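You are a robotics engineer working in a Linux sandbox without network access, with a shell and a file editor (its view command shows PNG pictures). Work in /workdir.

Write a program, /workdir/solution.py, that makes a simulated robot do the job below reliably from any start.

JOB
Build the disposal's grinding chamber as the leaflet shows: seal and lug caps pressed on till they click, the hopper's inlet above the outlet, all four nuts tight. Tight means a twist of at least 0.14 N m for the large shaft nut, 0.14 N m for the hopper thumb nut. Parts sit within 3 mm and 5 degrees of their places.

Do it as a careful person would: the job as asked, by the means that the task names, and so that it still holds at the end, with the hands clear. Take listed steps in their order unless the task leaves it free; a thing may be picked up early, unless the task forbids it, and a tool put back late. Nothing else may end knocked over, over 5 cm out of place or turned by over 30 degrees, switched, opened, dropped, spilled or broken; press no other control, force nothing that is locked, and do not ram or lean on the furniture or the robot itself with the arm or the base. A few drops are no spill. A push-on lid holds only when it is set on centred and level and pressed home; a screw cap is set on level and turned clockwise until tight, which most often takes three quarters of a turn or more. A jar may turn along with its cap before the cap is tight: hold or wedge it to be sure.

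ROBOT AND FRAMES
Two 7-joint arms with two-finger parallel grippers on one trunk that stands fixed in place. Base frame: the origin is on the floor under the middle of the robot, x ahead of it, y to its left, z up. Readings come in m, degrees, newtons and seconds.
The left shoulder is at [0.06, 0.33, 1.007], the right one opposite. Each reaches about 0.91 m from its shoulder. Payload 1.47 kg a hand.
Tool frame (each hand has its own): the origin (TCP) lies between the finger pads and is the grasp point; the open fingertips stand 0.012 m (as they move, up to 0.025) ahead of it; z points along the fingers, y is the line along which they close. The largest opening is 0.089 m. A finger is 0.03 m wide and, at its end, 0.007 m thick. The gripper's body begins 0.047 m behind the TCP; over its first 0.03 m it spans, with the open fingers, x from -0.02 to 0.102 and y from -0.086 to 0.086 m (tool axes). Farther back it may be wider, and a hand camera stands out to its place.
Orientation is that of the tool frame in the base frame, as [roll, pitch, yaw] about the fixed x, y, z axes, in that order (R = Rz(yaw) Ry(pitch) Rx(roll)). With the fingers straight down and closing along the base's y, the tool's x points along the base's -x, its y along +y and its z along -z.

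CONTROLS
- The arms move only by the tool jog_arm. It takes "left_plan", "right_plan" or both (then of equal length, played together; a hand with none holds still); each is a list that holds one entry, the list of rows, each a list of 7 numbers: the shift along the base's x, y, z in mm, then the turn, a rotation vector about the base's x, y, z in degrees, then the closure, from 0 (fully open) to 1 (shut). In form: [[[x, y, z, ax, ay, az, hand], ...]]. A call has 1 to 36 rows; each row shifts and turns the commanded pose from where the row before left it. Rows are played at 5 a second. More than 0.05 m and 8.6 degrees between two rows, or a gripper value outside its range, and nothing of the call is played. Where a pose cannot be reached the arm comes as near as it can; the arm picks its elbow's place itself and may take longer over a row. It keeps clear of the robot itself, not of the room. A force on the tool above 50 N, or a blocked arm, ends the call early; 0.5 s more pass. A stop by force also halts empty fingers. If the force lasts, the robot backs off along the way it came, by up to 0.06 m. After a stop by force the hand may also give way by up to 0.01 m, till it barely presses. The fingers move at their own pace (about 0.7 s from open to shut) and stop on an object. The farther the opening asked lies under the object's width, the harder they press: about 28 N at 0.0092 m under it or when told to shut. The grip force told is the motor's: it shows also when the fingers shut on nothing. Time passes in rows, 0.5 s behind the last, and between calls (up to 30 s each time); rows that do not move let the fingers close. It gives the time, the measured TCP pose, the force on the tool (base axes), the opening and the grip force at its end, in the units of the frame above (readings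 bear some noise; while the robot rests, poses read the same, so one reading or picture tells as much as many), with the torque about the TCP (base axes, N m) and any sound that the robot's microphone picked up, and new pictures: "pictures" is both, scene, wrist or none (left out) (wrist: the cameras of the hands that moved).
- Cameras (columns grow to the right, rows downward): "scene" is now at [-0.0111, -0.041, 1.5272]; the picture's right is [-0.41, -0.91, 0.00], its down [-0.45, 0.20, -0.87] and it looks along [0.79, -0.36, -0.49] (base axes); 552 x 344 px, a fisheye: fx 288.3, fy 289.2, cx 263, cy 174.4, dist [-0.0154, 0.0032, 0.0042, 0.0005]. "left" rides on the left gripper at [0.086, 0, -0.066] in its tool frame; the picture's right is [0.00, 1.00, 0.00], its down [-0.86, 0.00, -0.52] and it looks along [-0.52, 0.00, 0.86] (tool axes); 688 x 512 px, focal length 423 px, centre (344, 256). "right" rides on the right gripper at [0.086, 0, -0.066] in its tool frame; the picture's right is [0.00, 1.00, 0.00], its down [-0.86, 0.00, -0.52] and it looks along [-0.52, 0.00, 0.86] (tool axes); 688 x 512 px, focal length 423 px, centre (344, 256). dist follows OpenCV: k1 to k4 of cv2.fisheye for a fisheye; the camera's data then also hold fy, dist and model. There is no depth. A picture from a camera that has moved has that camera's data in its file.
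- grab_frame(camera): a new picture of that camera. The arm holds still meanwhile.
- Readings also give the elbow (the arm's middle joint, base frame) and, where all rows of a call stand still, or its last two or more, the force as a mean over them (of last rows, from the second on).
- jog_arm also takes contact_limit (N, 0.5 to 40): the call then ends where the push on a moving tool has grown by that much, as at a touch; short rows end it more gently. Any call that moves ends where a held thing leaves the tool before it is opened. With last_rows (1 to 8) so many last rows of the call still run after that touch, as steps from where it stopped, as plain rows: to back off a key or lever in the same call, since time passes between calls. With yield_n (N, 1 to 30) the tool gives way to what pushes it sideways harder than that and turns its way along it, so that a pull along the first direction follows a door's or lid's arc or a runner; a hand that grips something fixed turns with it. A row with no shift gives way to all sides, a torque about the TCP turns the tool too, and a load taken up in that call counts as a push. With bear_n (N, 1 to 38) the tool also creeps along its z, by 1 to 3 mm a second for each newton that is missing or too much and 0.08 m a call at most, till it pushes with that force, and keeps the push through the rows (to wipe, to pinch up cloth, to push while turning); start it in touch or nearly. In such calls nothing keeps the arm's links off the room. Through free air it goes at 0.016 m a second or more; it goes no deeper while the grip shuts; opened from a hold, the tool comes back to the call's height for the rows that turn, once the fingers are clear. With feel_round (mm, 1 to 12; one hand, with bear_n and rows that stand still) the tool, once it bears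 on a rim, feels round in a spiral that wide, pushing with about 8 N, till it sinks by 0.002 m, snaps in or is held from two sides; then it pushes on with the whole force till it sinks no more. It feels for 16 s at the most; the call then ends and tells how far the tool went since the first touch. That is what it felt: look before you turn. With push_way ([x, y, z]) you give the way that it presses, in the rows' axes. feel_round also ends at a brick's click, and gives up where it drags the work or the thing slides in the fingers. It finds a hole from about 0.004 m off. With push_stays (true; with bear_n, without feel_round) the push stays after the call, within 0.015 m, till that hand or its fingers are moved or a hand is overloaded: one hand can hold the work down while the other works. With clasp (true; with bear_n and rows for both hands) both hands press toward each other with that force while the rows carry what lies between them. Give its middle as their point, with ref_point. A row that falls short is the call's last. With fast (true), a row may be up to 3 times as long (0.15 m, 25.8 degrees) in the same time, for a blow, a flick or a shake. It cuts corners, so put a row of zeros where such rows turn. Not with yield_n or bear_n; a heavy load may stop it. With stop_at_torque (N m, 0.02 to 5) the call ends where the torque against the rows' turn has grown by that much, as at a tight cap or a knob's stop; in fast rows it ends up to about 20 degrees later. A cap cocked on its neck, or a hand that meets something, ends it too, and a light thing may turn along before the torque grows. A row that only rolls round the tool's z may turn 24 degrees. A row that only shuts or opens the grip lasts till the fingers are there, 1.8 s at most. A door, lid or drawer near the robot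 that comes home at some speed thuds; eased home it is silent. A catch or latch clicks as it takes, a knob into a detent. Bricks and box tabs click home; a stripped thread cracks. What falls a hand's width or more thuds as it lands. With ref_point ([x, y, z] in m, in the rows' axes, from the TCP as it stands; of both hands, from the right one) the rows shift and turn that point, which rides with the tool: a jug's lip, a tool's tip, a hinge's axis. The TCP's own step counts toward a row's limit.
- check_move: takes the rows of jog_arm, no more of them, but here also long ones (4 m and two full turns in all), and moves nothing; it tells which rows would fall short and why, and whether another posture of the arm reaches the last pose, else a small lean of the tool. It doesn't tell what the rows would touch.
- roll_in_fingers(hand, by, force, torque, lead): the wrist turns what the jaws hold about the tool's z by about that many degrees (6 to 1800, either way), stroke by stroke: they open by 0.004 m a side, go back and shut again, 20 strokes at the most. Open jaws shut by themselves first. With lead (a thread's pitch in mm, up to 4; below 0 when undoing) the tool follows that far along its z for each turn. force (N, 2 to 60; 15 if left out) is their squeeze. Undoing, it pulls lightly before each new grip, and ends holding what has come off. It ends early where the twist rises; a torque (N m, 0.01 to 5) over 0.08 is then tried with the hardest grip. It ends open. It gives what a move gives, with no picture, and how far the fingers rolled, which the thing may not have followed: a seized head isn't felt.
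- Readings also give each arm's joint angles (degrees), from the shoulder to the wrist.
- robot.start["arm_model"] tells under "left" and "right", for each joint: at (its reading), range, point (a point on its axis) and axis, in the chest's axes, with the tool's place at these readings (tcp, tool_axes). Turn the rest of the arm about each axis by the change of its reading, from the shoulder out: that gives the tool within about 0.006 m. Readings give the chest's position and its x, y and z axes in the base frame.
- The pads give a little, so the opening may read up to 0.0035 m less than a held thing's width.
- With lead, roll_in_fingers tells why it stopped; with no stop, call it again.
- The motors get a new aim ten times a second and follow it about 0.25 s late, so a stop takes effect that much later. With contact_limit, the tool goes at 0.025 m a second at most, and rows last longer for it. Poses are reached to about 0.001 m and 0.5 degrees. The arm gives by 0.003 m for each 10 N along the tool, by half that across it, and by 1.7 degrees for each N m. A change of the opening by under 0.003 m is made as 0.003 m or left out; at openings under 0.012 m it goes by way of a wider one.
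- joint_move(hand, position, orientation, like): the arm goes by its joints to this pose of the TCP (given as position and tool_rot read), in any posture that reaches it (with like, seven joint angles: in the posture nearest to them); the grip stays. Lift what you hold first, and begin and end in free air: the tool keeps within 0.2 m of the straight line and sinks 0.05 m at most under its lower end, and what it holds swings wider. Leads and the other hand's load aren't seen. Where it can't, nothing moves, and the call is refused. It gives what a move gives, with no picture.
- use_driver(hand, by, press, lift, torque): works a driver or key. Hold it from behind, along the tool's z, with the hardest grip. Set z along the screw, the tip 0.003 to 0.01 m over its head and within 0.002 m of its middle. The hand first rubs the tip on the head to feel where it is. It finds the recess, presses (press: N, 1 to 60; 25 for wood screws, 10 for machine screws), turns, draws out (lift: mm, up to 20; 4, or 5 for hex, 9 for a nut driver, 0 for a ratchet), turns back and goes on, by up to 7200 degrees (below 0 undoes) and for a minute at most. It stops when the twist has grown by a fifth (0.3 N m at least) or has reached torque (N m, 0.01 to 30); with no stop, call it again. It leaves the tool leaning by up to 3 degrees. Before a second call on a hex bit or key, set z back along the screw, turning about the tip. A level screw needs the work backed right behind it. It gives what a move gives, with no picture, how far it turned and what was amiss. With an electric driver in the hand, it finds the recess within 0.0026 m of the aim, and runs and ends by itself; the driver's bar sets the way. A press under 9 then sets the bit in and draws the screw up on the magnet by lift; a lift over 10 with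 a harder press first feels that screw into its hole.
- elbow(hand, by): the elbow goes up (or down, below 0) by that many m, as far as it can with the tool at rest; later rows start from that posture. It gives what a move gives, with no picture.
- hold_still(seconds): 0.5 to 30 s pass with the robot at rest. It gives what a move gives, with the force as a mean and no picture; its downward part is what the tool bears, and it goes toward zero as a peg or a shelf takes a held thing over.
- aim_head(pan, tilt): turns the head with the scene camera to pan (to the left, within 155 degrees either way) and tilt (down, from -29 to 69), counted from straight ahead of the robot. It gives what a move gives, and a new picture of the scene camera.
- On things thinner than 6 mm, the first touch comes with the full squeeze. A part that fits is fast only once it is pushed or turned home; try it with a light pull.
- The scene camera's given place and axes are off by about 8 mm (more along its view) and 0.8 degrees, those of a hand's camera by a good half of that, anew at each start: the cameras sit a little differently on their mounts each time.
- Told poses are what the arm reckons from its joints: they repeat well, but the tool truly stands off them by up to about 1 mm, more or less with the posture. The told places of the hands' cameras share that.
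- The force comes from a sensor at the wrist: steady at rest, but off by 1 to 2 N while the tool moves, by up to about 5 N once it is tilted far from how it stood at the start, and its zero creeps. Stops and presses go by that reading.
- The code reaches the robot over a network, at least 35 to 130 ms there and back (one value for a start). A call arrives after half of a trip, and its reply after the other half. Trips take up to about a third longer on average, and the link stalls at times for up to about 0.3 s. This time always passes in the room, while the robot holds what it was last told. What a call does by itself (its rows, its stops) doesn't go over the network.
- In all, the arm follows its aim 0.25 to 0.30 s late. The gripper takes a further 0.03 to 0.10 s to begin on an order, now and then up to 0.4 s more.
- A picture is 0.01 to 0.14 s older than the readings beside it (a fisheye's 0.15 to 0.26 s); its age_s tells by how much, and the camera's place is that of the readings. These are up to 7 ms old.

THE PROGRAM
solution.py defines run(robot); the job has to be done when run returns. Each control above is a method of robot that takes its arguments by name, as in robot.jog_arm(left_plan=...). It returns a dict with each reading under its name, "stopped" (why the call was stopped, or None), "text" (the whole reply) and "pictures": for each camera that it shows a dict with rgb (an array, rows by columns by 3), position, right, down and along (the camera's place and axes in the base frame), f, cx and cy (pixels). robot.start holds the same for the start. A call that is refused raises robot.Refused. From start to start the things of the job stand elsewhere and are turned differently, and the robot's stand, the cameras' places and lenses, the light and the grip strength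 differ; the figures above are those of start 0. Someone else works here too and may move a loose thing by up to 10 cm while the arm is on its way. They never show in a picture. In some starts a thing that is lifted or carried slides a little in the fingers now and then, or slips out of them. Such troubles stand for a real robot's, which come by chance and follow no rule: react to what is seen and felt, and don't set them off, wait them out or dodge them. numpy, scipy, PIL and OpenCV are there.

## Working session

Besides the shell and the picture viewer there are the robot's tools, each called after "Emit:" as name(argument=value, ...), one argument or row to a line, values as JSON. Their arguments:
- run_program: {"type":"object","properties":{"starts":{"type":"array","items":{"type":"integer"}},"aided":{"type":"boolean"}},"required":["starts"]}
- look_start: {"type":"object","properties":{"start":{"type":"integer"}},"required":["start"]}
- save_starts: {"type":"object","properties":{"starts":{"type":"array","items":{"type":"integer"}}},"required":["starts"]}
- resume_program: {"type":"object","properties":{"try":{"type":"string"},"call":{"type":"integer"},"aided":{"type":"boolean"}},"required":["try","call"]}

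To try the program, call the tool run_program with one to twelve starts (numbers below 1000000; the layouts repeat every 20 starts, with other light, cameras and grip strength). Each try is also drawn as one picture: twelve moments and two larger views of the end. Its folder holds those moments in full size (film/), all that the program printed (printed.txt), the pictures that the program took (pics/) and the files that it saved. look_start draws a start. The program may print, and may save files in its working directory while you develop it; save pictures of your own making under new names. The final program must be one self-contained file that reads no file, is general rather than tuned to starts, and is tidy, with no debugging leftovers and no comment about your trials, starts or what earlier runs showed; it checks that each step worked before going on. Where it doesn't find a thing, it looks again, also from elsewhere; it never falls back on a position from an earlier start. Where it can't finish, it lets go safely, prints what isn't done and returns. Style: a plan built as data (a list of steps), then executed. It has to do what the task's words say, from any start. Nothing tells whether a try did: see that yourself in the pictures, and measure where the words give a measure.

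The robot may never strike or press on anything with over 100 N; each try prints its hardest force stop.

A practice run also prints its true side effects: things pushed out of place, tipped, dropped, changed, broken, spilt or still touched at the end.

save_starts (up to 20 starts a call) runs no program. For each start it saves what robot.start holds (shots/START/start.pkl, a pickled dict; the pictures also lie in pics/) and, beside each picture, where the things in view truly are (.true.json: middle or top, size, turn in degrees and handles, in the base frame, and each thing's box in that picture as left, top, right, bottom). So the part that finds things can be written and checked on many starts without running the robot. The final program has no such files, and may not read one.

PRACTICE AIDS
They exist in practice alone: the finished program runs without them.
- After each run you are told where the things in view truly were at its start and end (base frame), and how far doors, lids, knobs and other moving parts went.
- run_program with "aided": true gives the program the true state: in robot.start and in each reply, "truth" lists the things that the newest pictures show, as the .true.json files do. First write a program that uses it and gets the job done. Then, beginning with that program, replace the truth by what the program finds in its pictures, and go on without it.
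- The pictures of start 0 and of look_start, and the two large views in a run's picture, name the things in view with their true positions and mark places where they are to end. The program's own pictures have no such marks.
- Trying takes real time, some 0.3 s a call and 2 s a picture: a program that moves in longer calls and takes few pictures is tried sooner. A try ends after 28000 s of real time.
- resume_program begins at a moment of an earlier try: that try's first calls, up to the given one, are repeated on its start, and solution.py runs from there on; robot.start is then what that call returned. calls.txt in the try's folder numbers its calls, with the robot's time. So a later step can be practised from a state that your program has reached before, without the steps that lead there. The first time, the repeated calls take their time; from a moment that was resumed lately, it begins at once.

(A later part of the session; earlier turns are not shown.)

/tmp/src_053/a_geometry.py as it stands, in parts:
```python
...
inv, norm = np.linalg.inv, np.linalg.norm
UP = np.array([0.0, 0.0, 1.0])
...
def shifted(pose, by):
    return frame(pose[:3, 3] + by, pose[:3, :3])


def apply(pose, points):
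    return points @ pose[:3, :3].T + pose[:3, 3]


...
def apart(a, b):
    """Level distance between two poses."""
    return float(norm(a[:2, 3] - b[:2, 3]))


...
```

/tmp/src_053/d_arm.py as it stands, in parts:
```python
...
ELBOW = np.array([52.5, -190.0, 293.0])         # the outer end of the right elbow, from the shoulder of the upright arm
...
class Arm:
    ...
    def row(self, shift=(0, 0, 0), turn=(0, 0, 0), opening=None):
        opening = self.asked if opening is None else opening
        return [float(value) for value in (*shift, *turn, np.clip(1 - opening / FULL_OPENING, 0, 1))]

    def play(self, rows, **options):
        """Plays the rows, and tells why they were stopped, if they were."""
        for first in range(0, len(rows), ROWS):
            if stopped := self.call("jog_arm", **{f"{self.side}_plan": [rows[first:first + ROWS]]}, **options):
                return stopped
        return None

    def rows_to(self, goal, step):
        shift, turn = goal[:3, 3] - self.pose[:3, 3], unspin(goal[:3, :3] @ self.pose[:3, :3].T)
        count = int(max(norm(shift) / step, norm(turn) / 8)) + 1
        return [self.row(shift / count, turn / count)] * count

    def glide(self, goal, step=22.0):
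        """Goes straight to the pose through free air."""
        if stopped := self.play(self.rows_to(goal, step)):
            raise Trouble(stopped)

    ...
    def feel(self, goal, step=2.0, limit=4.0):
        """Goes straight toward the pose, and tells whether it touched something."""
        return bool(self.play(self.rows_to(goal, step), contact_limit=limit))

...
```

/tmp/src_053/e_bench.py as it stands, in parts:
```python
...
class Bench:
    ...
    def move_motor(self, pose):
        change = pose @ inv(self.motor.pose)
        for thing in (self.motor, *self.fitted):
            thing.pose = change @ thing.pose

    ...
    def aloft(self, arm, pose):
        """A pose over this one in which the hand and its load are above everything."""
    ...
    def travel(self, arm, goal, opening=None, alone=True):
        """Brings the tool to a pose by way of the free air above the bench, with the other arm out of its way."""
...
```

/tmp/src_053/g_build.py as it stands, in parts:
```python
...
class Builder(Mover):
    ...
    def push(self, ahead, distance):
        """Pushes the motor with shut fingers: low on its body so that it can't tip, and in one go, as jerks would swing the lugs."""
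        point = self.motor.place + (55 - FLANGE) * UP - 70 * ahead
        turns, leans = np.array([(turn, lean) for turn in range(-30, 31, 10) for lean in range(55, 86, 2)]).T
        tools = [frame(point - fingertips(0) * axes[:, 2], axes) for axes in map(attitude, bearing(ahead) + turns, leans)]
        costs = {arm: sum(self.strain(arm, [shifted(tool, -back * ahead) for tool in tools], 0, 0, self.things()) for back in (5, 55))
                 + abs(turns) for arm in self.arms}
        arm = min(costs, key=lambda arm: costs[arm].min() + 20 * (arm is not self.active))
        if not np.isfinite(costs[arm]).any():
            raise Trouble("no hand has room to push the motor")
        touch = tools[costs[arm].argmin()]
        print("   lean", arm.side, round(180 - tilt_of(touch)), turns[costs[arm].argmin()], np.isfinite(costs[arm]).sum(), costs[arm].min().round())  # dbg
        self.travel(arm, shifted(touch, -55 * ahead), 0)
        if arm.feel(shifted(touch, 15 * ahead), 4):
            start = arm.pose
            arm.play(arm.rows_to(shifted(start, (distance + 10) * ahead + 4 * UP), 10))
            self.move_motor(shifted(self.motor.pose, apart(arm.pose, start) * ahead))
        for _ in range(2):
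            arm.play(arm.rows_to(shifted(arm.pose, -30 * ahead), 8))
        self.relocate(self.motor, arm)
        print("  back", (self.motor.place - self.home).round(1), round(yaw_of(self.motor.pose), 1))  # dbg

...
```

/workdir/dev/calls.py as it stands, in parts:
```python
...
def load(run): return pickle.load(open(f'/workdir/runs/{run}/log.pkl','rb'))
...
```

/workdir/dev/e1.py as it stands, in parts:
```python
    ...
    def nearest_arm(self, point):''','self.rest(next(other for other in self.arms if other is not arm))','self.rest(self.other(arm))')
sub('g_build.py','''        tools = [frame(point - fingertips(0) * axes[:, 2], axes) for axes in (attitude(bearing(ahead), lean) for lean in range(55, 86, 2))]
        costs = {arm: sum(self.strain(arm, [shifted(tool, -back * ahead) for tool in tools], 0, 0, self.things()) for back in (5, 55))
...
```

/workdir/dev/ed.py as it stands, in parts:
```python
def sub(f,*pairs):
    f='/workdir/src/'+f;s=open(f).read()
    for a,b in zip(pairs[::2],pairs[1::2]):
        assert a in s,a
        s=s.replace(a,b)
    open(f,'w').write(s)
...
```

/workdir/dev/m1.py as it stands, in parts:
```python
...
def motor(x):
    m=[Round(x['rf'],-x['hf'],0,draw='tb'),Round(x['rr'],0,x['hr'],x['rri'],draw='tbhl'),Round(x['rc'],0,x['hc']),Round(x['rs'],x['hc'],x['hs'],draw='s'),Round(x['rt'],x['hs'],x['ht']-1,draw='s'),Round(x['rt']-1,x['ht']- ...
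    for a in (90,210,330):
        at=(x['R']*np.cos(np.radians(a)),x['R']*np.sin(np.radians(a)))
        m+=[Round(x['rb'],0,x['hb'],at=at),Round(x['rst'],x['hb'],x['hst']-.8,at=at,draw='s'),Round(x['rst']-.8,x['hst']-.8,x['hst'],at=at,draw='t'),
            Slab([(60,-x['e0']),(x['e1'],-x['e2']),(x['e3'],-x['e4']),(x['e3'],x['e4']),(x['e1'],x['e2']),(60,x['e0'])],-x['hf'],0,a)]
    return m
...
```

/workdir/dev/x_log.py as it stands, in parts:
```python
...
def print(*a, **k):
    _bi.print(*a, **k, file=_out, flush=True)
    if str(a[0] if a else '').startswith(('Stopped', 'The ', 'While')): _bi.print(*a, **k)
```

```bash
cd /workdir/dev; cat > t29.py <<'E'
from calls import *
for run in sorted(glob.glob('/workdir/runs/0[3456]*')):
    if run.split('/')[-1][:3]<'036': continue
    try: L=load(run.split('/')[-1])
    except Exception: continue
    st=[e for e in L if e['name']=='step' and e['step']==19]
    if not st: continue
    E=[e for e in L if e['n']>st[0]['n'] and 'reply' in e and e['name']=='jog_arm']
    for a,b,c in zip(E,E[1:],E[2:]):
        h='left' if 'left_plan' in a['args'] else 'right';r=a['args'][h+'_plan'][0]
        if a['args'].get('contact_limit')==4 and abs(r[0][2])<.5 and len(r)>10:
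            P=[1000*np.array(x['reply'][h+'_position']) for x in (a,b,c)];rows=np.sum(b['args'][h+'_plan'][0],0)[:3]
            d=rows*(1,1,0);d/=norm(d);side=np.cross(UP,d);lag=P[1]-P[0]-rows;F=np.array(b['reply'][h+'_force'])
            print(run[-12:],h[0],np.round(a['reply'][h+'_joint angles']).astype(int),'cmd',round(rows@d),round(rows[2]),'lag',round(lag@d,1),round(lag@side,1),round(lag[2],1),'F',round(F@d,1),round(F@side,1),F[2],'zrel',round(P[2][2]-P[0][2],1),(b['reply']['stopped'] or '')[:16])
E
python3 t29.py
```

```text
/036_start69 r [-111  -52  131  150   -4  -67   42] cmd 123 4 lag -8.1 -0.4 -2.9 F -15.5 0.5 -1.8 zrel 5.5 
/037_start69 r [-111  -54  130  150   -5  -68   43] cmd 123 4 lag -8.2 0.5 -4.1 F -15.1 0.3 -3.1 zrel 3.9 
038_start104 r [-12  49  42 144  14 -69 -33] cmd 52 4 lag -8.8 0.9 -3.6 F -17.2 3.3 3.1 zrel 4.3 
038_start109 r [  26   14   -3  143 -165   38  174] cmd 120 4 lag -10.9 3.2 -3.7 F -20.1 -0.8 2.8 zrel 3.7 
038_start112 r [  34   19  -14  135  167   33 -168] cmd 54 4 lag -11.2 -2.1 -4.0 F -19.9 -0.7 2.1 zrel 4.2 
038_start113 l [ 57  33  -2 113 -89  51 139] cmd 111 4 lag -14.0 -7.5 -4.6 F -15.8 -2.0 -0.4 zrel 3.9 
038_start114 r [  -4   19   41  141 -138   43  149] cmd 142 4 lag -10.4 3.9 -3.7 F -17.1 -0.6 -1.4 zrel 4.6 
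038_start115 r [  13   21   24  135 -130   45  151] cmd 67 4 lag -11.0 3.9 -4.2 F -14.2 0.2 -0.8 zrel 4.8 
038_start118 r [  -3   18   33  140 -132   44  150] cmd 47 4 lag -9.8 2.6 -4.2 F -16.3 1.1 -2.0 zrel 4.3 
043_start137 r [-86 -59 116 149 -11 -53  63] cmd 97 4 lag -6.7 0.2 -3.6 F -16.0 -1.2 -1.5 zrel 4.2 
044_start120 r [   0   19   31  138 -131   43  150] cmd 46 4 lag -10.6 4.6 -3.8 F -16.9 -0.2 1.8 zrel 3.9 
044_start122 l [ 53  30   3 119 -90  54 142] cmd 105 4 lag -14.2 -5.0 -3.5 F -16.6 0.0 0.4 zrel 4.5 
044_start129 l [ 60  45  -2  93 -80  52 128] cmd 119 4 lag -13.8 -6.5 -4.5 F -17.5 1.0 -2.1 zrel 3.6 
051_start157 r [-12  45  32 148  -2 -68 -25] cmd 96 4 lag -8.6 -0.5 -3.8 F -16.4 0.5 0.1 zrel 4.1 
053_start200 r [  -8   19   37  138 -131   40  146] cmd 46 4 lag -11.5 5.1 -4.0 F -18.1 2.8 1.5 zrel 3.9 
053_start202 r [  37   15   -4  142 -168   38  176] cmd 108 4 lag -105.1 1.6 -4.3 F -0.0 -0.1 -0.5 zrel -0.7 stopped in row 4
053_start202 r [  32   15    1  141 -167   38  174] cmd 102 4 lag -9.7 2.4 -3.7 F -17.2 0.1 1.5 zrel 4.7 
053_start203 r [-10  49  40 148  10 -74 -31] cmd 83 4 lag -8.7 2.8 -4.1 F -15.7 0.5 -0.3 zrel 3.5 
053_start204 r [  22   18    5  138 -165   38  172] cmd 52 4 lag -49.4 0.3 -3.9 F 0.3 -0.3 -0.8 zrel -0.9 stopped in row 4
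053_start204 r [  22   19    4  137 -163   37  170] cmd 48 4 lag -9.8 2.3 -3.9 F -17.1 0.3 -0.1 zrel 4.4 
053_start209 r [ 18  37   6 150  10 -69  -3] cmd 124 4 lag -8.3 1.9 -4.1 F -17.6 0.5 -0.6 zrel 2.9 
053_start213 r [  28   22    7  145 -165   60  174] cmd 112 4 lag -9.7 2.6 -3.7 F -16.3 0.9 0.7 zrel 4.3 
053_start214 r [  -1   18   38  141 -138   42  150] cmd 142 4 lag -11.3 4.1 -3.9 F -16.4 1.6 -2.0 zrel 4.1 
053_start217 r [  27   15    2  141 -168   38  174] cmd 96 4 lag -10.9 1.4 -4.4 F -20.6 -1.5 1.1 zrel 4.3 
```

```bash
cd /workdir/dev; cat > t30.py <<'E'
from calls import *
def out(j): return -Rotation.from_euler("ZYZ", j[:3], degrees=True).apply(ELBOW)[1]
for run in sorted(glob.glob('/workdir/runs/0[3456]*')):
    if run.split('/')[-1][:3]<sys.argv[1]: continue
    try: L=load(run.split('/')[-1])
    except Exception: continue
    st=[e for e in L if e['name']=='step' and e['step']==19]
    if not st: continue
    before=[out(np.array(e['reply']['right_joint angles'])) for e in L if 'reply' in e and 0<e['n']<=st[0]['n'] and 'right_joint angles' in e['reply']]
    E=[e for e in L if e['n']>st[0]['n'] and 'reply' in e and e['name'] in('jog_arm','joint_move')]
    print(run[-12:],'max before',round(max(before,default=0)),' '.join(e['name'][2]+'%d'%out(np.array(e['reply']['right_joint angles'])) for e in E if 'right_plan' in e['args'] or e['args'].get('hand')=='right'))
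E
python3 t30.py 038; python3 - <<'E'
from calls import *
L=load('053_start202')
for e in L:
    if 659<=e['n']<=686 and 'reply' in e and e['name'] in('jog_arm','joint_move'): print(e['n'],np.round(e['reply']['right_joint angles']).astype(int),np.round(e['args'].get('like',[])).astype(int))
E
```

```text
038_start101 max before 213 g144 i47
038_start104 max before 246 g35 i159 g159 g184 g172 g163 g167 g173 g139 i130 i48
038_start106 max before 234 g199 i47
038_start109 max before 197 g147 i168 g167 g131 g121 g149 g168 g168 g168 i103 i48
038_start112 max before 194 g92 i156 g156 g148 g106 g70 g61 g77 g180 i125 i47
038_start113 max before 189 g57 i48 i48
038_start114 max before 193 g81 i165 g168 g108 g128 g143 g144 g143 g145 i74 i47
038_start115 max before 204 g63 i156 g156 g85 g97 g106 g105 g99 g145 i122 i49
038_start116 max before 202 g24 i47
038_start118 max before 195 g142 i162 g162 g125 g141 g150 g145 g138 g150 i162 i48
043_start137 max before 170 g37 i148 g149 g-197 g-181 g-152 g-161 g-168 g110 i120 i97 i140
044_start120 max before 191 g144 i162 g162 g122 g138 g146 g142 g135 g152 i161 i48
044_start122 max before 191 g112 i97 i47 i49
044_start125 max before 190 g85 i97 i47
044_start126 max before 236 g198 i48
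044_start127 max before 191 g95 i96 i47
044_start128 max before 204 g142 i47
044_start129 max before 196 g145 i97 i47 i48
044_start136 max before 202 g21 i97 i48
044_start139 max before 224 g144 i97 i49
044_start141 max before 217 g144 i48
044_start157 max before 184 g31 i97 i48 i157 i48 i157 i49 i49
051_start157 max before 0 g31 i97 i152 g153 g214 g192 g157 g166 g177 g157 i95 i97 i48
053_start200 max before 190 g149 i161 g161 g136 g154 g163 g158 g150 g149 i162 i47
053_start201 max before 216 g146 i47
053_start202 max before 193 g127 i169 g169 g102 g87 g90 g99 g107 g202 g202 g200 g191 g192 g174 i147 i171 g171 g103 g91 g109 g128 g130 g150 i79 i97 i48
053_start203 max before 240 g139 i157 g157 g162 g165 g160 g163 g163 g137 i121 i96 i46
053_start204 max before 186 g30 i167 g167 g120 g115 g116 g120 g124 g175 i154 i169 g169 g116 g111 g121 g131 g132 g162 i132 i96 i47
053_start205 max before 189 g96 i96 i48
053_start206 max before 235 g198 i48
053_start207 max before 187 g83 i97 i48
053_start209 max before 228 g142 i97 i144 g146 g95 g100 g100 g101 g102 g150 i105 i97 i47
053_start213 max before 182 g61 i174 g174 g70 g78 g87 g90 g90 g150 i79 i97 i48
053_start214 max before 194 g78 i162 g161 g108 g122 g136 g137 g135 g144 i74 i97 i48
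053_start217 max before 183 g25 i171 g171 g115 g106 g125 g142 g144 g154 i98 i96 i47
659 [ 39   8 -16  95   2  76 144] []
660 [  10  -23   16  137 -150   -5  155] [   7  -23   20  136 -158   -6  166]
661 [  10  -23   16  137 -149   -5  155] []
662 [  39    8   -5  153 -167   42  176] []
663 [  37   15   -4  142 -168   38  176] []
664 [  34   15   -2  141 -168   37  175] []
665 [  34   11   -1  147 -168   40  175] []
666 [  34    7    0  153 -167   42  175] []
667 [  37  -21   -7  152 -151   13  152] []
669 [  37  -21   -7  152 -151   13  152] []
670 [  34  -21   -5  148 -145    8  145] []
671 [  25  -22    3  144 -133    2  134] []
673 [  25  -22    3  144 -133    2  134] []
674 [   8  -26   14  142 -120   -7  123] []
675 [ 22  -4   8 109   1  49   0] [ 20  -4   9 109   1  50  -1]
678 [  10  -24   16  138 -148   -5  154] [   7  -24   20  137 -158   -6  166]
679 [  10  -24   16  138 -148   -5  154] []
680 [  34    8    1  152 -166   42  174] []
681 [  32   15    1  141 -167   38  174] []
682 [  13   28   18  121 -164   30  161] []
683 [   4   26   26  126 -163   34  158] []
684 [   4   22   27  133 -164   36  161] []
685 [  -5   -6   28  123 -134   -2  136] []
686 [ 56  17 -32  86  12  55  -7] [ 58  18 -35  85  14  55  -8]
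```

```bash
cd /workdir/dev; python3 - <<'E'
from ed import *
sub('g_build.py','''        self.travel(arm, shifted(touch, -55 * ahead), 0)
        if arm.feel(shifted(touch, 15 * ahead), 4):
            start = arm.pose
            arm.play(arm.rows_to(shifted(start, (distance + 10) * ahead + 4 * UP), 10))
            self.move_motor(shifted(self.motor.pose, apart(arm.pose, start) * ahead))
        for _ in range(2):
            arm.play(arm.rows_to(shifted(arm.pose, -30 * ahead), 8))
''','''        ready, went = shifted(touch, -55 * ahead), np.zeros(3)
        over = self.aloft(arm, ready)
        self.travel(arm, ready, 0)
        if arm.feel(shifted(touch, 15 * ahead), 4):
            start, give = arm.pose, 10 * ahead + 4.5 * UP       # the arm gives that much, and is not to bear down on the motor
            arm.play([arm.row(give), *arm.rows_to(shifted(start, distance * ahead), 10)], contact_limit=36)
            went = apart(arm.pose, start) * ahead
            self.move_motor(shifted(self.motor.pose, went))
        arm.play(arm.rows_to(shifted(arm.pose, -30 * ahead), 8))
        arm.glide(shifted(ready, went), 8)
        arm.glide(shifted(over, went))
''')
E
cat ed.py | head -20; cat o.sh; sh o.sh 053_start214 | cut -c1-260 | grep -n -A45 '#8@' | head -90; python3 res.py 044_start157 19
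```

```text
def sub(f,*pairs):
    f='/workdir/src/'+f;s=open(f).read()
    for a,b in zip(pairs[::2],pairs[1::2]):
        assert a in s,a
        s=s.replace(a,b)
    open(f,'w').write(s)
def cut(f,a,b,new):
    f='/workdir/src/'+f;s=open(f).read();i=s.index(a);j=s.index(b,i+1) if b else len(s);open(f,'w').write(s[:i]+new+s[j:])
# compact output of a run
grep -v "spot\|^Not done\|  grip" /workdir/runs/$1/out.txt | sed 's/\[ */[/g; s/  */ /g; s/ \]/]/g; s/stopped in row [0-9]* ([a-z]* hand)://; s/; the commanded.*//; s/CONFIRM/OK/; s/PICK //; s/ cost / c/' | awk '{printf "%s%s", (/^ /?";":"\n"), $0}' | cut -c1-${2:-700}; echo
12:#8@239 swivel lug right c22.0 lean 10 az 89 453.7
13-While fitting a swivel lug: the fingers don't get round the swivel lug.; search 0 0 0 0 [0. -0. 1.] 0.92; search 0 0 0 0 [-0. 0. 0.] 0.78; inspect 2 [0.84]
14-swivel lug right c3.7 lean 0 az -89 514.0; firm [0. 0. 0.] 0.0 0.8; firm [-0.1 0.2 -0.] 0.1 0.85
15-swivel lug right c1.6 lean 0 az 70 555.5; firm [0. 0. 0.] 0.0 0.83; firm [-0. 0.1 -0.] 0.9 0.84; firm [-0.3 -0.4 0.] 1.0 0.88; track flywheel [-0.1 0.1 0.2] 0.1 0.88; down [0.4 0.2 -0.2] 2; track flywheel [0.1 -0.3 0.1] -0.5 0.89; OK [-0.1 0.2 0.2] -0.1 0.83
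16-#9@322 swivel lug right c2.2 lean 0 az 88 594.9; firm [0. 0. 0.] 0.0 0.86; firm [0.4 0.1 0.] 0.1 0.87; firm [-0.8 -0.9 0.] 0.1 0.88; track flywheel [-0.3 0.1 -0.1] -0.1 0.91; down [0.1 0.9 0.2] 0; track flywheel [0. -0.1 -0.] -0.2 0.92; OK [-0.1 0.4 -0.2] 0.0 
17-#10@351 lug cap right c0.2 lean 0 az -15 633.0; firm [0. 0. 0.] 0.0 0.8; firm [-0.1 -0.3 -0.] 0.1 0.92; firm [0.6 -0.5 -0.] 0.2 0.84; track flywheel [0.1 0.1 0.] 0.0 0.91; down [0.3 0.1 -0.2] 0; press 0 True -0.7 1; track flywheel [-0.2 0. -0.1] 0.6 0.93; OK [
18-#11@381 lug cap right c0.3 lean 0 az -30 673.1; firm [0. 0. 0.] 0.0 0.81; firm [-0.3 0.1 -0.] 0.1 0.92; firm [0.1 -0. -0.] 0.1 0.84; track flywheel [-0.3 0.1 0.1] -0.1 0.92; down [0. 0.4 0.9] 0; press 0 True 1.0 1; track flywheel [1. -0. -0.1] -0.6 0.94; OK [-
19-#12@411 track motor [-0.1 0.1 -0.4] 0.0 0.88; track flywheel [-0.4 -0. 0.5] -0.1 0.95; askew [-0.7 -1. -3.4]; track motor [0.3 0.2 0.1] -0.0 0.88; track flywheel [0.2 -0.1 0.1] -3.8 0.93; askew [-4.5 -7.3 4.1]; track motor [-0.2 0. 0.2] 0.0 0.89; track flywhee
20-While truing up the flywheel and its lugs: they stay askew.; search 0 0 0 0 [-0. -0. -0.] 0.76; track motor [0.1 0.3 -0.1] -0.2 0.89; track flywheel [-0.1 -0.3 -0.] 2.9 0.93; askew [3.2 -1. 5.3]; track motor [-0.2 -0.2 0.1] 0.0 0.87; track flywheel [-0.1 0.3 0
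21-#13@576 grind ring right c3.3 lean 0 az 0 987.7; firm [0. 0. 0.] 0.0 0.82; firm [0.3 -0.8 0.4] 0.5 0.89; firm [0.3 -0.6 1.] 0.8 0.89; track motor [-0.2 -0.2 -0.6] -0.0 0.85; down [0.5 -0.1 0.8] -3; track motor [-0.1 -0.2 0.2] -0.1 0.81; OK [0.3 -0.1 -0.9] 0.0 
22-#14@604 track ring [-1.1 -0.6 -0.1] -0.0 0.65
23-body gasket left c6.7 lean 0 az 0 1040.5; firm [0. 0. 0.] 0.0 0.68; firm [-0.1 0. 0.1] 0.1 0.69; firm [0.3 -0.3 0.1] 0.5 0.76; down [0.5 0.5 35.8] 1; track ring [-0. 0.1 0.1] 0.0 0.51; OK [1.1 0.8 1.6] 0.0 5.1 0.73
24-#15@640 track motor [-0.7 -0.8 1.] -0.1 0.79
25-hopper left c12.2 lean 5 az 54 1081.2; firm [0. 0. 0.] 0.0 0.83; firm [-0.1 -0.1 0.2] 0.1 0.8; firm [0.4 0.1 -0.2] 0.2 0.76; down [0.5 -0.3 0.7] -2; track motor [0.1 0. 0.3] 0.1 0.8; OK [0.6 -0. -0.] -0.2 0.73
26-#16@673 track motor [0.5 0.4 -0.4] 0.1 0.89
27-thumb nut right c2.1 lean 0 az -15 1133.3; firm [0. 0. 0.] 0.0 0.78; firm [0. 0.2 -0.] 0.1 0.89; firm [-0.1 0.2 -0.] 0.1 0.87; down [0.5 -0.6 6.2] 0
28-..........[0.5 M-0.10 F1]{1 11 15 12 17 19 21 } stroke 68; track motor [-0.2 -0.2 0.1] -0.1 0.72; OK [0. -0.4 0.3] -0.0 0.94
29-#17@731 track motor [0.3 0.6 -0.6] -0.1 0.82
30-thumb nut right c6.2 lean 0 az -15 1293.7; firm [0. 0. 0.] 0.0 0.83; firm [-0.5 0.2 -0.] 0.1 0.88; firm [0.6 1.1 0.] 0.2 0.84; down [0.1 -0.1 6.] 0
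31-..............[0.4 M-0.13 F2]{2 8 12 19 17 23 } stroke 72; track motor [0.1 0.1 0.1] 0.0 0.68; OK [0.3 0.2 0.5] -0.0 0.94
32-#18@790 track motor [-0.7 -0.1 0.1] -0.0 0.87
33-thumb nut right c8.2 lean 0 az -30 1467.3
34-While fitting a thumb nut: the thumb nut is no longer where it was.; search 0 0 0 0 [0. 0. -0.] 0.9; search 0 0 0 0 [48. -15. -0.] 0.96; inspect 2 [0.91, 0.53, 0.58]; track motor [-0.3 -0.1 0.3] -0.0 0.88
35-thumb nut right c9.3 lean 0 az -90 1571.4; firm [0. 0. 0.] 0.0 0.93; firm [0.2 0.2 -0.] 0.0 0.94; firm [0.9 0.8 0.] 0.0 0.83; down [0.3 -0.3 12.2] 0; again [0.1 -0.4 11.9] 0; FELT [-0.7 -0.3 6.1] [-0.2 0.7 0.4]
36-..........[0.5 M-0.07 F1]{3 5 12 14 12 17 22 } stroke 68; track motor [-0.2 -0.1 -0.3] 0.0 0.77; OK [-0.3 0.1 0.5] 0.0 0.93
37-#19@884 RETURN [129.8 23.6 -0.] -170.1; lean right 57 0 43 17.0; search 0 0 0 0 [-0. 3. -0.] 0.89; back [-1.5 2.9 0.1] -171.2
38-#20@896 The grinding chamber is built.
39-
call 712 (+ the earlier offset, if that try was resumed itself)
```

Emit:
resume_program(
  try="044_start157",
  call=712,
)

```text
start 157: the program ran to its end; ended at 1561 s after 17 calls; force stops 0; side effects: none; picture: runs/054_start157/film.png
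truly, at the start (base frame, m): compact disposal motor middle [0.683, -0.035, 0.825], turned 86.0 degrees; shaft spacer middle [0.61, -0.313, 0.749], turned -88.0 degrees; flywheel middle [0.832, -0.395, 0.754], turned -88.0 degrees; swivel lug middle [0.665, -0.258, 0.748], turned -88.0 degrees; swivel lug middle [0.668, -0.314, 0.748], turned -88.0 degrees; grind ring middle [0.822, -0.273, 0.762], turned -88.0 degrees; body gasket middle [0.684, 0.271, 0.756], turned -91.0 degrees; hopper middle [0.836, 0.215, 0.796], turned -91.0 degrees; shaft seal middle [0.607, -0.257, 0.748], turned -88.0 degrees; large shaft nut middle [0.612, -0.369, 0.75], turned -88.0 degrees; lug cap middle [0.67, -0.366, 0.749], turned -88.0 degrees; lug cap middle [0.673, -0.422, 0.749], turned -88.0 degrees; hopper thumb nut middle [0.615, -0.425, 0.75], turned -88.0 degrees; hopper thumb nut middle [0.726, -0.308, 0.75], turned -88.0 degrees; hopper thumb nut middle [0.728, -0.364, 0.75], turned -88.0 degrees; flywheel tray middle [0.729, -0.335, 0.745], turned -88.0 degrees
truly, at the end (base frame, m): compact disposal motor middle [0.684, -0.036, 0.825], turned 86.0 degrees; hopper middle [0.676, -0.036, 0.922], turned 85.0 degrees; hopper thumb nut middle [0.593, -0.029, 0.88], turned 100.0 degrees
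The grinding chamber is built.
```

```bash
cd /workdir/dev; grep -h askew /workdir/runs/053_start214/out.txt; for r in /workdir/runs/0{38,44,53}_*; do echo $(basename $r) $(grep -c '  askew' $r/out.txt) $(grep '  askew' $r/out.txt | sed 's/  askew//; s/  */ /g' | tr -d '\n' | cut -c1-230); done
```

```text
  askew [-0.7 -1.  -3.4]
  askew [-4.5 -7.3  4.1]
  askew [-1.1 -4.5  7.1]
  askew [0.1 3.3 8.2]
  askew [ 4.2  0.2 12.1]
  askew [-0.3 -2.   7.5]
  askew [-3.3 -7.3  2.7]
  askew [ 0.3 -4.8  5.6]
While truing up the flywheel and its lugs: they stay askew.
  askew [ 3.2 -1.   5.3]
  askew [-0.2 -4.1  5.8]
  askew [ 2.9 -0.1  4.7]
  askew [-1.1 -3.8 -1.8]
  askew [-0.4  1.6  0.4]
038_start101 1 [ 0.1 -0.3 0.7]
038_start104 2 [2.7 2.7 1.5] [ 0. 2.2 -1.1]
038_start106 1 [ 0.3 0.8 -0.1]
038_start109 5 [-1.2 1.7 -5.5] [-0.9 2.5 4.2] [-1.5 -1.2 2.9] [-1. -1.2 5.2] [-0.5 -1.8 -1.9]
038_start112 3 [-2.3 -0.9 -1.5] [-3. -1.7 -2.6] [-1.3 -0.1 -1.4]
038_start113 1 [ 0.2 1.7 -1.5]
038_start114 1 [ 0.1 -0.8 -0.2]
038_start115 1 [1.7 1.8 1.4]
038_start116 2 [-2.5 -2.5 -2.7] [ 0.2 -0.2 -0.5]
038_start117 3 [-1. -1.4 -2.7] [-0.4 -0.6 2.9] [ 0.1 -0.1 -1.6]
038_start118 1 [0.8 1. 0.8]
038_start119 0
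044_start120 2 [0.2 0.9 3. ] [0.3 1.3 0.4]
044_start122 2 [-1.7 0. -2.7] [-1.7 -0. 1.6]
044_start123 1 [-0.3 -0.1 1. ]
044_start125 1 [0.4 0.2 0.3]
044_start126 8 [-5.3 -4.7 -0.2] [-0.1 -2.6 5.9] [-0.1 3.1 8.1] [-0.1 -5.2 8.8] [-0.3 2.9 7.1] [-0.9 2.8 6. ] [-1. 1.6 5.9] [-0.6 1.8 -0.7]
044_start127 1 [-0.2 -1. 0.5]
044_start128 1 [ 0. -0.1 -1.4]
044_start129 1 [1.5 1.6 1.3]
044_start136 1 [1. 0.4 0.7]
044_start139 3 [0.7 0.6 2.9] [ 0.3 0.2 -4.2] [0.3 0.2 0.3]
044_start141 2 [1.7 2.4 1.2] [1.7 1.7 1.2]
044_start157 1 [-0.5 -0.7 -1.6]
053_start200 2 [0.1 0.5 2.6] [0.3 1. 1. ]
053_start201 2 [1.2 2.3 1.3] [0.3 1. 0.3]
053_start202 3 [1.9 1.1 3.8] [ 1.1 0.4 -2.8] [ 1. 0.4 -1.6]
053_start203 1 [0.2 0.1 0.6]
053_start204 1 [1.5 1.2 1.1]
053_start205 1 [-0.9 -1.1 -1.3]
053_start206 2 [-3.8 -3.9 -3.5] [-0.9 -0.9 -1.1]
053_start207 1 [ 0. -0.2 0.7]
053_start209 3 [2.8 3.2 3.3] [2.8 3.5 3.7] [0.5 1.4 1.8]
053_start213 1 [-0.8 -1.1 -0.6]
053_start214 13 [-0.7 -1. -3.4] [-4.5 -7.3 4.1] [-1.1 -4.5 7.1] [0.1 3.3 8.2] [ 4.2 0.2 12.1] [-0.3 -2. 7.5] [-3.3 -7.3 2.7] [ 0.3 -4.8 5.6] [ 3.2 -1. 5.3] [-0.2 -4.1 5.8] [ 2.9 -0.1 4.7] [-1.1 -3.8 -1.8] [-0.4 1.6 0.4]
053_start217 1 [ 0.8 -0.5 -0.5]
```

```bash
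cd /workdir/dev; python3 t29.py | tail -1; python3 calls.py 054_start157 | cut -c1-170; cat ../runs/054_start157/out.txt; cat ../src/f_work.py
```

```text
054_start157 r [-11  46  32 148  -1 -69 -25] cmd 96 4 lag -9.8 0.1 -3.4 F -21.0 1.6 2.8 zrel 4.9 
1 1499 joint l    -> [ 300.1  409.8 1069.5] az-0 w88.8 F [ 0.4  0.3 -0.2] M0.00 
2 1501 jog_a r 6 [-26.5 -14.1 110.8   0.    0.    0. ]  -> [ 637.7  -23.  1043.1] az82 w30.5 F [-0.3  0.7  0. ] M-0.02 
3 1504 joint r    -> [ 397.9    8.5 1082.2] az51 w30.5 F [0.  0.1 0.7] M-0.01 
4 1507 joint r    -> [ 493.4 -168.5 1043.3] az26 w30.5 F [0.9 0.8 0.2] M-0.06 
5 1508 jog_a r 1 [0. 0. 0. 0. 0. 0.]  -> [ 493.5 -168.3 1043.2] az26 w0.0 F [0.9 0.5 0.3] M-0.04 
6 1511 jog_a r 11 [   0.1    0.2 -238.     0.     0.1   -0.1]  -> [ 493.9 -168.8  805. ] az26 w0.0 F [0.3 0.2 0.7] M-0.04 
7 1515 jog_a r 18 [56.5 41.6  0.2  0.   0.   0.1] {'contact_limit': 4.0} -> [ 537.9 -135.5  805.3] az26 w0.0 F [-0.6  0.   0.4] M-0.05 stopped in row 16 (right hand): the
8 1519 jog_a r 10 [78.2 56.4  4.5  0.   0.   0. ] {'contact_limit': 36} -> [608.1 -84.7 806.4] az26 w0.0 F [-18.  -11.    2.8] M-0.09 
9 1521 jog_a r 4 [-24.3 -17.5   0.    0.    0.    0. ]  -> [592.2 -97.  810.2] az26 w0.0 F [0.7 0.7 0.2] M-0.08 
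10 1522 jog_a r 5 [-28.3 -20.4  -5.    0.1  -0.1   0.1]  -> [ 563.1 -117.6  805.4] az26 w0.0 F [0.4 0.4 0.3] M-0.06 
11 1525 jog_a r 11 [  0.8   0.2 237.5   0.    0.    0.1]  -> [ 563.6 -117.8 1042.5] az26 w0.0 F [0.4 0.5 0.8] M-0.06 
12 1528 joint r    -> [ 641.5  -55.  1094.7] az25 w0.0 F [-0.1  0.3  0.4] M-0.04 
15 1556 joint l    -> [ 300.   409.8 1068.3] az-0 w88.8 F [ 0.3  0.3 -0.4] M0.00 
16 1559 joint r    -> [ 397.8    8.  1082. ] az59 w0.0 F [-0.1  0.4  0.5] M-0.01 
17 1561 joint r    -> [ 300.  -340.8 1068.5] az-0 w0.0 F [0.3 0.5 0.4] M-0.01 
#19@0 RETURN [70.1 50.6  0. ] 86.9
   lean right 63 -10 57 14.0
  search 0 0 0 0 [ 1. -2. -1.] 0.65
  back [ 1.3 -1.6 -1.3] 85.4
#20@14 The grinding chamber is built.

# ---------------------------------------------------------------- moving parts about

HOVER = 8.0
TIP_LEAN = 42.0                 # a part is tipped by taking it with the tool leaning so far,
TIP_TURNS = {1: 60, 2: 77}      # and turning the tool back: from its rim onto its base, or from its top onto its rim


def grasp(grip, azimuth, lean, side=0):
    """The pose of the tool on a part, in the part's frame."""
    axes, lean = attitude(azimuth, lean), np.radians(lean)
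    end = side * grip.offset * axes[:, 1] + (grip.tips + FINGER * np.sin(lean)) * UP + 4 * np.tan(lean) * heading(azimuth)
    return frame(end - fingertips(grip.width) * axes[:, 2], axes)


@dataclass
class Route:
    """How to take a part to a pose: the tool's pose on the part, in the part's frame, when it takes it and when it lets go."""
    cost: float
    arm: Arm = None
    take: np.ndarray = None
    give: np.ndarray = None


class Mover(Bench):
    berth = None                # where the last part was picked up

    def route(self, part, goal, lift, most_lean, facing=None, start=None):
        """The easiest way to take a part to the goal pose. `facing` names the arms that may, and their azimuths there."""
        grip, start = part.kind.grip, part.pose if start is None else start
        starts = np.arange(0, 360, grip.step)
        others, opening, best = self.things(part), grip.wide, Route(np.inf)
        for arm in facing or self.arms:
            if max(norm(pose[:2, 3] - arm.shoulder[:2]) for pose in (start, goal)) > 880:
                continue
            ends = np.array([facing[arm] - yaw_of(goal)]) if facing else starts
            misfit = np.where(abs(wrap(starts[:, None] - ends, part.kind.period)) > 1, np.inf, 0) if part.kind.period else 0
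            for lean in np.arange(0, most_lean + 1, 5):
                base = lean + 40 * (not arm.calibrated) + 20 * (arm is not self.nearest_arm(start[:3, 3]))
                for side in ((-1, 1) if grip.offset else (0,)) if base < best.cost else ():
                    takes, gives = ([grasp(grip, a, lean, side) for a in angles] for angles in (starts, ends))
                    taking = self.strain(arm, start @ takes, opening, 40, [*others, Thing(part.kind, start)])
                    if np.isfinite(taking).any():
                        costs = base + misfit + taking[:, None] + self.strain(arm, goal @ gives, opening - 2, lift, others)
                        i, j = np.unravel_index(costs.argmin(), costs.shape)
                        if costs[i, j] < best.cost:
                            best = Route(costs[i, j], arm, takes[i], gives[j])
        return best

    def free_spots(self, part, room=0.0, step=30):
        """Places on the trays where a part can be set down, with that much room round them, the easiest to reach first."""
        spots = [apply(tray.pose, np.array([x, y, TRAY_FLOOR])) for tray in self.trays
                 for x in range(-90, 91, step) for y in range(-120, 121, step)]
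        spots = [spot for spot in spots if all(other.gap(spot[None] + 3 * UP) > room for other in self.loose if other is not part)]
        if part.shape.radius > 55:
            spots += [apply(tray.pose, RACK) for tray in self.trays if tray.kind is HOPPER_TRAY]
        held = Shape(Round(min(part.shape.radius, 70) + 2, 2, 30), Round(min(part.shape.radius + 25, 70), 9, 30))
        spots = [spot for spot in spots if self.clearance(held, level(spot), self.things(part))[0] > 0
                 and all(norm(spot[:2] - other.place[:2]) > part.shape.radius + 15 for other in self.loose if other is not part)]
        return sorted(spots, key=lambda spot: norm(spot - self.nearest_arm(spot).shoulder) + 0.3 * norm(spot - part.place))

    def prepare(self, part, goal, lift, facing):
        """A route for a part to the goal. If no one grasp will do, the part is first set down nearer."""
        if not (route := self.route(part, goal, lift, part.kind.grip.lean, facing)).arm:
            stage, first = self.staging(part, goal, lift, facing)
            self.pick(part, first)
            self.set_down(first.arm, stage)
            if not (route := self.route(part, goal, lift, part.kind.grip.lean, facing)).arm:
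                raise Trouble(f"the {part.kind.name} is out of reach")
        if not route.arm.calibrated:
            self.calibrate(route.arm, self.motor)
        return route

    def staging(self, part, goal, lift, facing):
        spots = self.free_spots(part)
        for spot in spots[:3] + spots[3::6]:
            options = []
            for yaw in np.arange(0, part.kind.period or 1, 30):
                stage = level(spot, yaw_of(goal) + yaw)
                if self.clearance(part.shape, shifted(stage, 2 * UP), self.things(part))[0] > 1:
                    onward = self.route(part, goal, lift, part.kind.grip.lean, facing, stage)
                    if onward.arm and (first := self.route(part, stage, 40, 25)).arm:
                        options.append((first.cost + onward.cost, stage, first))
            if options:
                return min(options, key=lambda option: option[0])[1:]
        raise Trouble(f"the {part.kind.name} is out of reach")

    def aim(self, arm, part, reach):
        if not self.spot(part, arm.look(), reach, self.things(part)):
            raise Trouble(f"the {part.kind.name} is no longer where it was")

    def pick(self, part, route):
        arm, grip = route.arm, part.kind.grip
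        print("PICK", part.kind.name, arm.side, "cost", round(route.cost, 1), "lean", round(180 - tilt_of(route.take)), "az", round(yaw_of(part.pose @ route.take)), float(arm.readings["clock"]))  # dbg
        height = part.shape.high - grip.tips + 14
        self.travel(arm, self.aloft(arm, part.pose @ route.take), grip.wide)
        self.aim(arm, part, 12)
        arm.glide(shifted(part.pose @ route.take, max(height, 40) * UP))
        arm.feel(shifted(part.pose @ route.take, height * UP), 4)
        self.aim(arm, part, 8)
        goal = part.pose @ route.take
        if not arm.feel(shifted(goal, (height - 10) * UP), 4) and arm.feel(goal):
            print("  touched", (arm.pose[:3, 3] - goal[:3, 3]).round(1))  # dbg
            arm.rise(1.0)
        if arm.pose[2, 3] > goal[2, 3] + 4:
            raise Trouble(f"the fingers don't get round the {part.kind.name}")
        self.shut(arm, grip)
        self.berth = self.settled(part.kind, part.pose)
        arm.load, arm.hold = part, inv(shifted(goal, (arm.pose[2, 3] - goal[2, 3]) * UP)) @ goal @ inv(route.give)
        arm.taken = None
        self.gauge(arm, arm.look())
        arm.rise(40)
        self.gauge(arm, arm.look())

    def gauge(self, arm, view):
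        """Measures how the part sits in the fingers, and checks that it has not slid far in them."""
        part, kind = arm.load, arm.load.kind
        if not arm.grips:
            raise Trouble(f"the {kind.name} has slipped out of the fingers")
        if kind.quarters:                       # it is only being tipped, and will be looked for afterward
            return
        squashed = arm.pose @ np.diag([1, arm.opening / kind.grip.width if kind.grip.soft else 1, 1, 1])
        pinch = level(apply(arm.pose, (fingertips(kind.grip.width) - 4) * UP), yaw_of(arm.pose))

        def after(turn, down, slack):
            pose = pinch @ frame(-down * UP, spin(turn)) @ inv(pinch) @ squashed @ arm.hold
            return fit(kind, pose, [view], [2, 0.5, *slack, 2 * bool(kind.period)], self.things(part), WIDE, pinch)

        seen = after((0, 0, 0), 0, (1, 0.7, 0.7) if kind.big else (0, 0.3, 0.3))
        if arm.taken:
            slid = ([after((tilt, 0, 0), down, (2, 2, 2)) for tilt, down in ((0, -3), (0, 3), (0, 6), (-5, 0), (5, 0))] if kind.big else
                    [after((0, tilt, 0), 0, (0, 0.3, 8)) for tilt in (-15, 0, 15)])
            seen = max([seen, *(t for t in slid if t.support > (1.6 if kind.big else 1.1) * seen.support)], key=lambda t: t.support)
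        hold = inv(squashed) @ seen.pose
        hold = frame(hold[:3, 3], spin(unspin(hold[:3, :3])))
        arm.taken = arm.taken or Thing(kind, hold, seen.score)
        change = inv(arm.taken.pose) @ hold
        print("  firm", (hold[:3, 3] - arm.taken.place).round(1), round(tilt_of(change), 1), round(seen.score, 2))  # dbg
        if seen.score < max(0.35, 0.7 * arm.taken.score) or norm(change[:3, 3]) > (9 if kind.big else 1.6) or tilt_of(change) > 4:
            raise Trouble(f"the {kind.name} has slid in the fingers")
        part.pose, arm.hold = arm.pose @ hold, hold

    def shut(self, arm, grip):
        """Shuts the fingers, and checks that what they hold has the right width."""
        for more in (0, 3):
            arm.open_to(grip.width - grip.squeeze - more)
            arm.settle()
            if arm.grips:
                break
        print("  grip", round(arm.opening, 1), arm.reading("finger_force"), arm.reading("force"))  # dbg
        if not (arm.grips and -2.8 - 4 * grip.soft < arm.opening - grip.width < 2.8):
            arm.open_to(grip.wide)
            raise Trouble("it is not between the fingers")

    def take_hold(self, arm, tool, grip):
        """Lowers the open fingers round something that is on the motor, and shuts them."""
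        if arm.feel(tool, 3) and arm.pose[2, 3] > tool[2, 3] + 3:
            raise Trouble("the fingers don't get round it")
        self.shut(arm, grip)

    def let_go(self, arm, grip, height=30.0):
        arm.load = None
        arm.open_to(grip.wide - 2)
        arm.rise(height, 6)

    def set_down(self, arm, pose):
        part, goal = arm.load, pose @ inv(arm.hold)
        self.travel(arm, shifted(goal, 40 * UP))
        arm.feel(shifted(goal, -3 * UP))
        self.let_go(arm, part.kind.grip)
        part.pose = pose

    def put_aside(self, arm):
        """Sets the held part down where it came from, or else on a free spot that the hand can reach as it holds it."""
        part, others = arm.load, self.things(arm.load)
        for place in [self.berth[:3, 3], *self.free_spots(part)]:
            poses = [level(place, yaw_of(self.berth) + turn) for turn in range(0, 360, 15)]
            costs = self.strain(arm, [pose @ inv(arm.hold) for pose in poses], part.kind.grip.wide, 40, others)
            costs[self.clearance(part.shape, [shifted(pose, 2 * UP) for pose in poses], others) < 0.5] = np.inf
            if np.isfinite(costs).any():
                return self.set_down(arm, poses[costs.argmin()])
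        raise Trouble(f"there is no room to put the {part.kind.name} down")

    def free_hand(self, arm):
        """Draws the hand straight up from what it was at, and puts down what it still holds."""
        arm.settle()
        if not (arm.load and arm.grips):
            arm.load = None
            arm.open_to(arm.opening + 8)
        if arm.feel(self.aloft(arm, arm.pose), 4, 9) and arm.load:
            self.let_go(arm, arm.load.kind.grip)
        if arm.load:
            self.put_aside(arm)

    # parts that have tumbled

    def leaning_places(self, arm, part, tool, grip):
        """Level poses on free spots, the easiest first, in whose frame the arm can bring the leaning tool to its pose."""
        top = max(thing.place[2] + thing.shape.high for thing in (self.motor, *self.fitted)) - self.motor.place[2]
        motor = Thing(Kind("room round the motor", Shape(Round(115, 0, 50), Round(90, 0, top + 20))), self.motor.pose)
        spots, options = self.free_spots(part, grip.width / 2 + 12, 15), []
        for spot in spots[::len(spots) // 60 + 1]:
            places = np.array([level(spot, azimuth) for azimuth in range(0, 360, 15)])
            joints, fine = arm.solve(places @ tool)
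            fine &= (joints[:, 5] > 25) & (abs(joints[:, 3:]) < (150, 90, 150, 140)).all(1)
            if fine.any():
                costs = self.strain(arm, places[fine] @ tool, grip.wide, 40, [*self.things(part), motor]) + 0.3 * arm.crowding(joints[fine])
                options += [(cost + 0.01 * norm(spot - part.place), place) for cost, place in zip(costs, places[fine]) if cost < 10]
        return [place for _, place in sorted(options, key=lambda option: option[0])]

    def tip(self, part):
        """Takes a part to a free spot, takes it again there with the tool leaning, and sets it down leaning the other way."""
        arm, grip = self.nearest_arm(part.place), POSTURES[part.kind.name][0].grip
        axes, middle = attitude(0, TIP_LEAN), part.shape.high / 2 * UP
        take = level(yaw=90) @ frame((-3, 0, 1.5) - axes @ (-FINGER, 0, fingertips(grip.width)), axes)
        tipped = frame(middle, spin([-TIP_TURNS[part.kind.quarters], 0, 0])) @ frame(-middle)
        tipped = shifted(tipped, (1 - apply(tipped @ take, hand_kind(round(grip.width)).shape.skin)[:, 2].min()) * UP)
        stages, ends = (self.leaning_places(arm, part, tool, grip) for tool in (take, tipped @ take))
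        stage, route = next(((stage, route) for stage in stages[:20] if (route := self.route(part, stage, 40, 25)).arm), (None, None))
        if not (route and ends):
            raise Trouble(f"there is no room to set the {part.kind.name} upright")
        print("TIP", part.kind.name, part.kind.quarters, arm.side, stage[:3, 3].round(), round(yaw_of(stage)), ends[0][:3, 3].round(), round(yaw_of(ends[0])), len(stages), len(ends))  # dbg
        self.pick(part, route)
        self.set_down(route.arm, stage)
        part.kind = replace(part.kind, grip=grip)
        self.pick(part, Route(0, arm, take, take))
        self.set_down(arm, ends[0] @ tipped)

    def retrieve(self, part):
        """Finds a loose part anew, and sets it upright if it has tumbled."""
        for _ in range(8):
            self.relocate(part)
            if not part.kind.quarters:
                return
            self.tip(part)
        raise Trouble(f"the {part.kind.name} could not be set upright")
```

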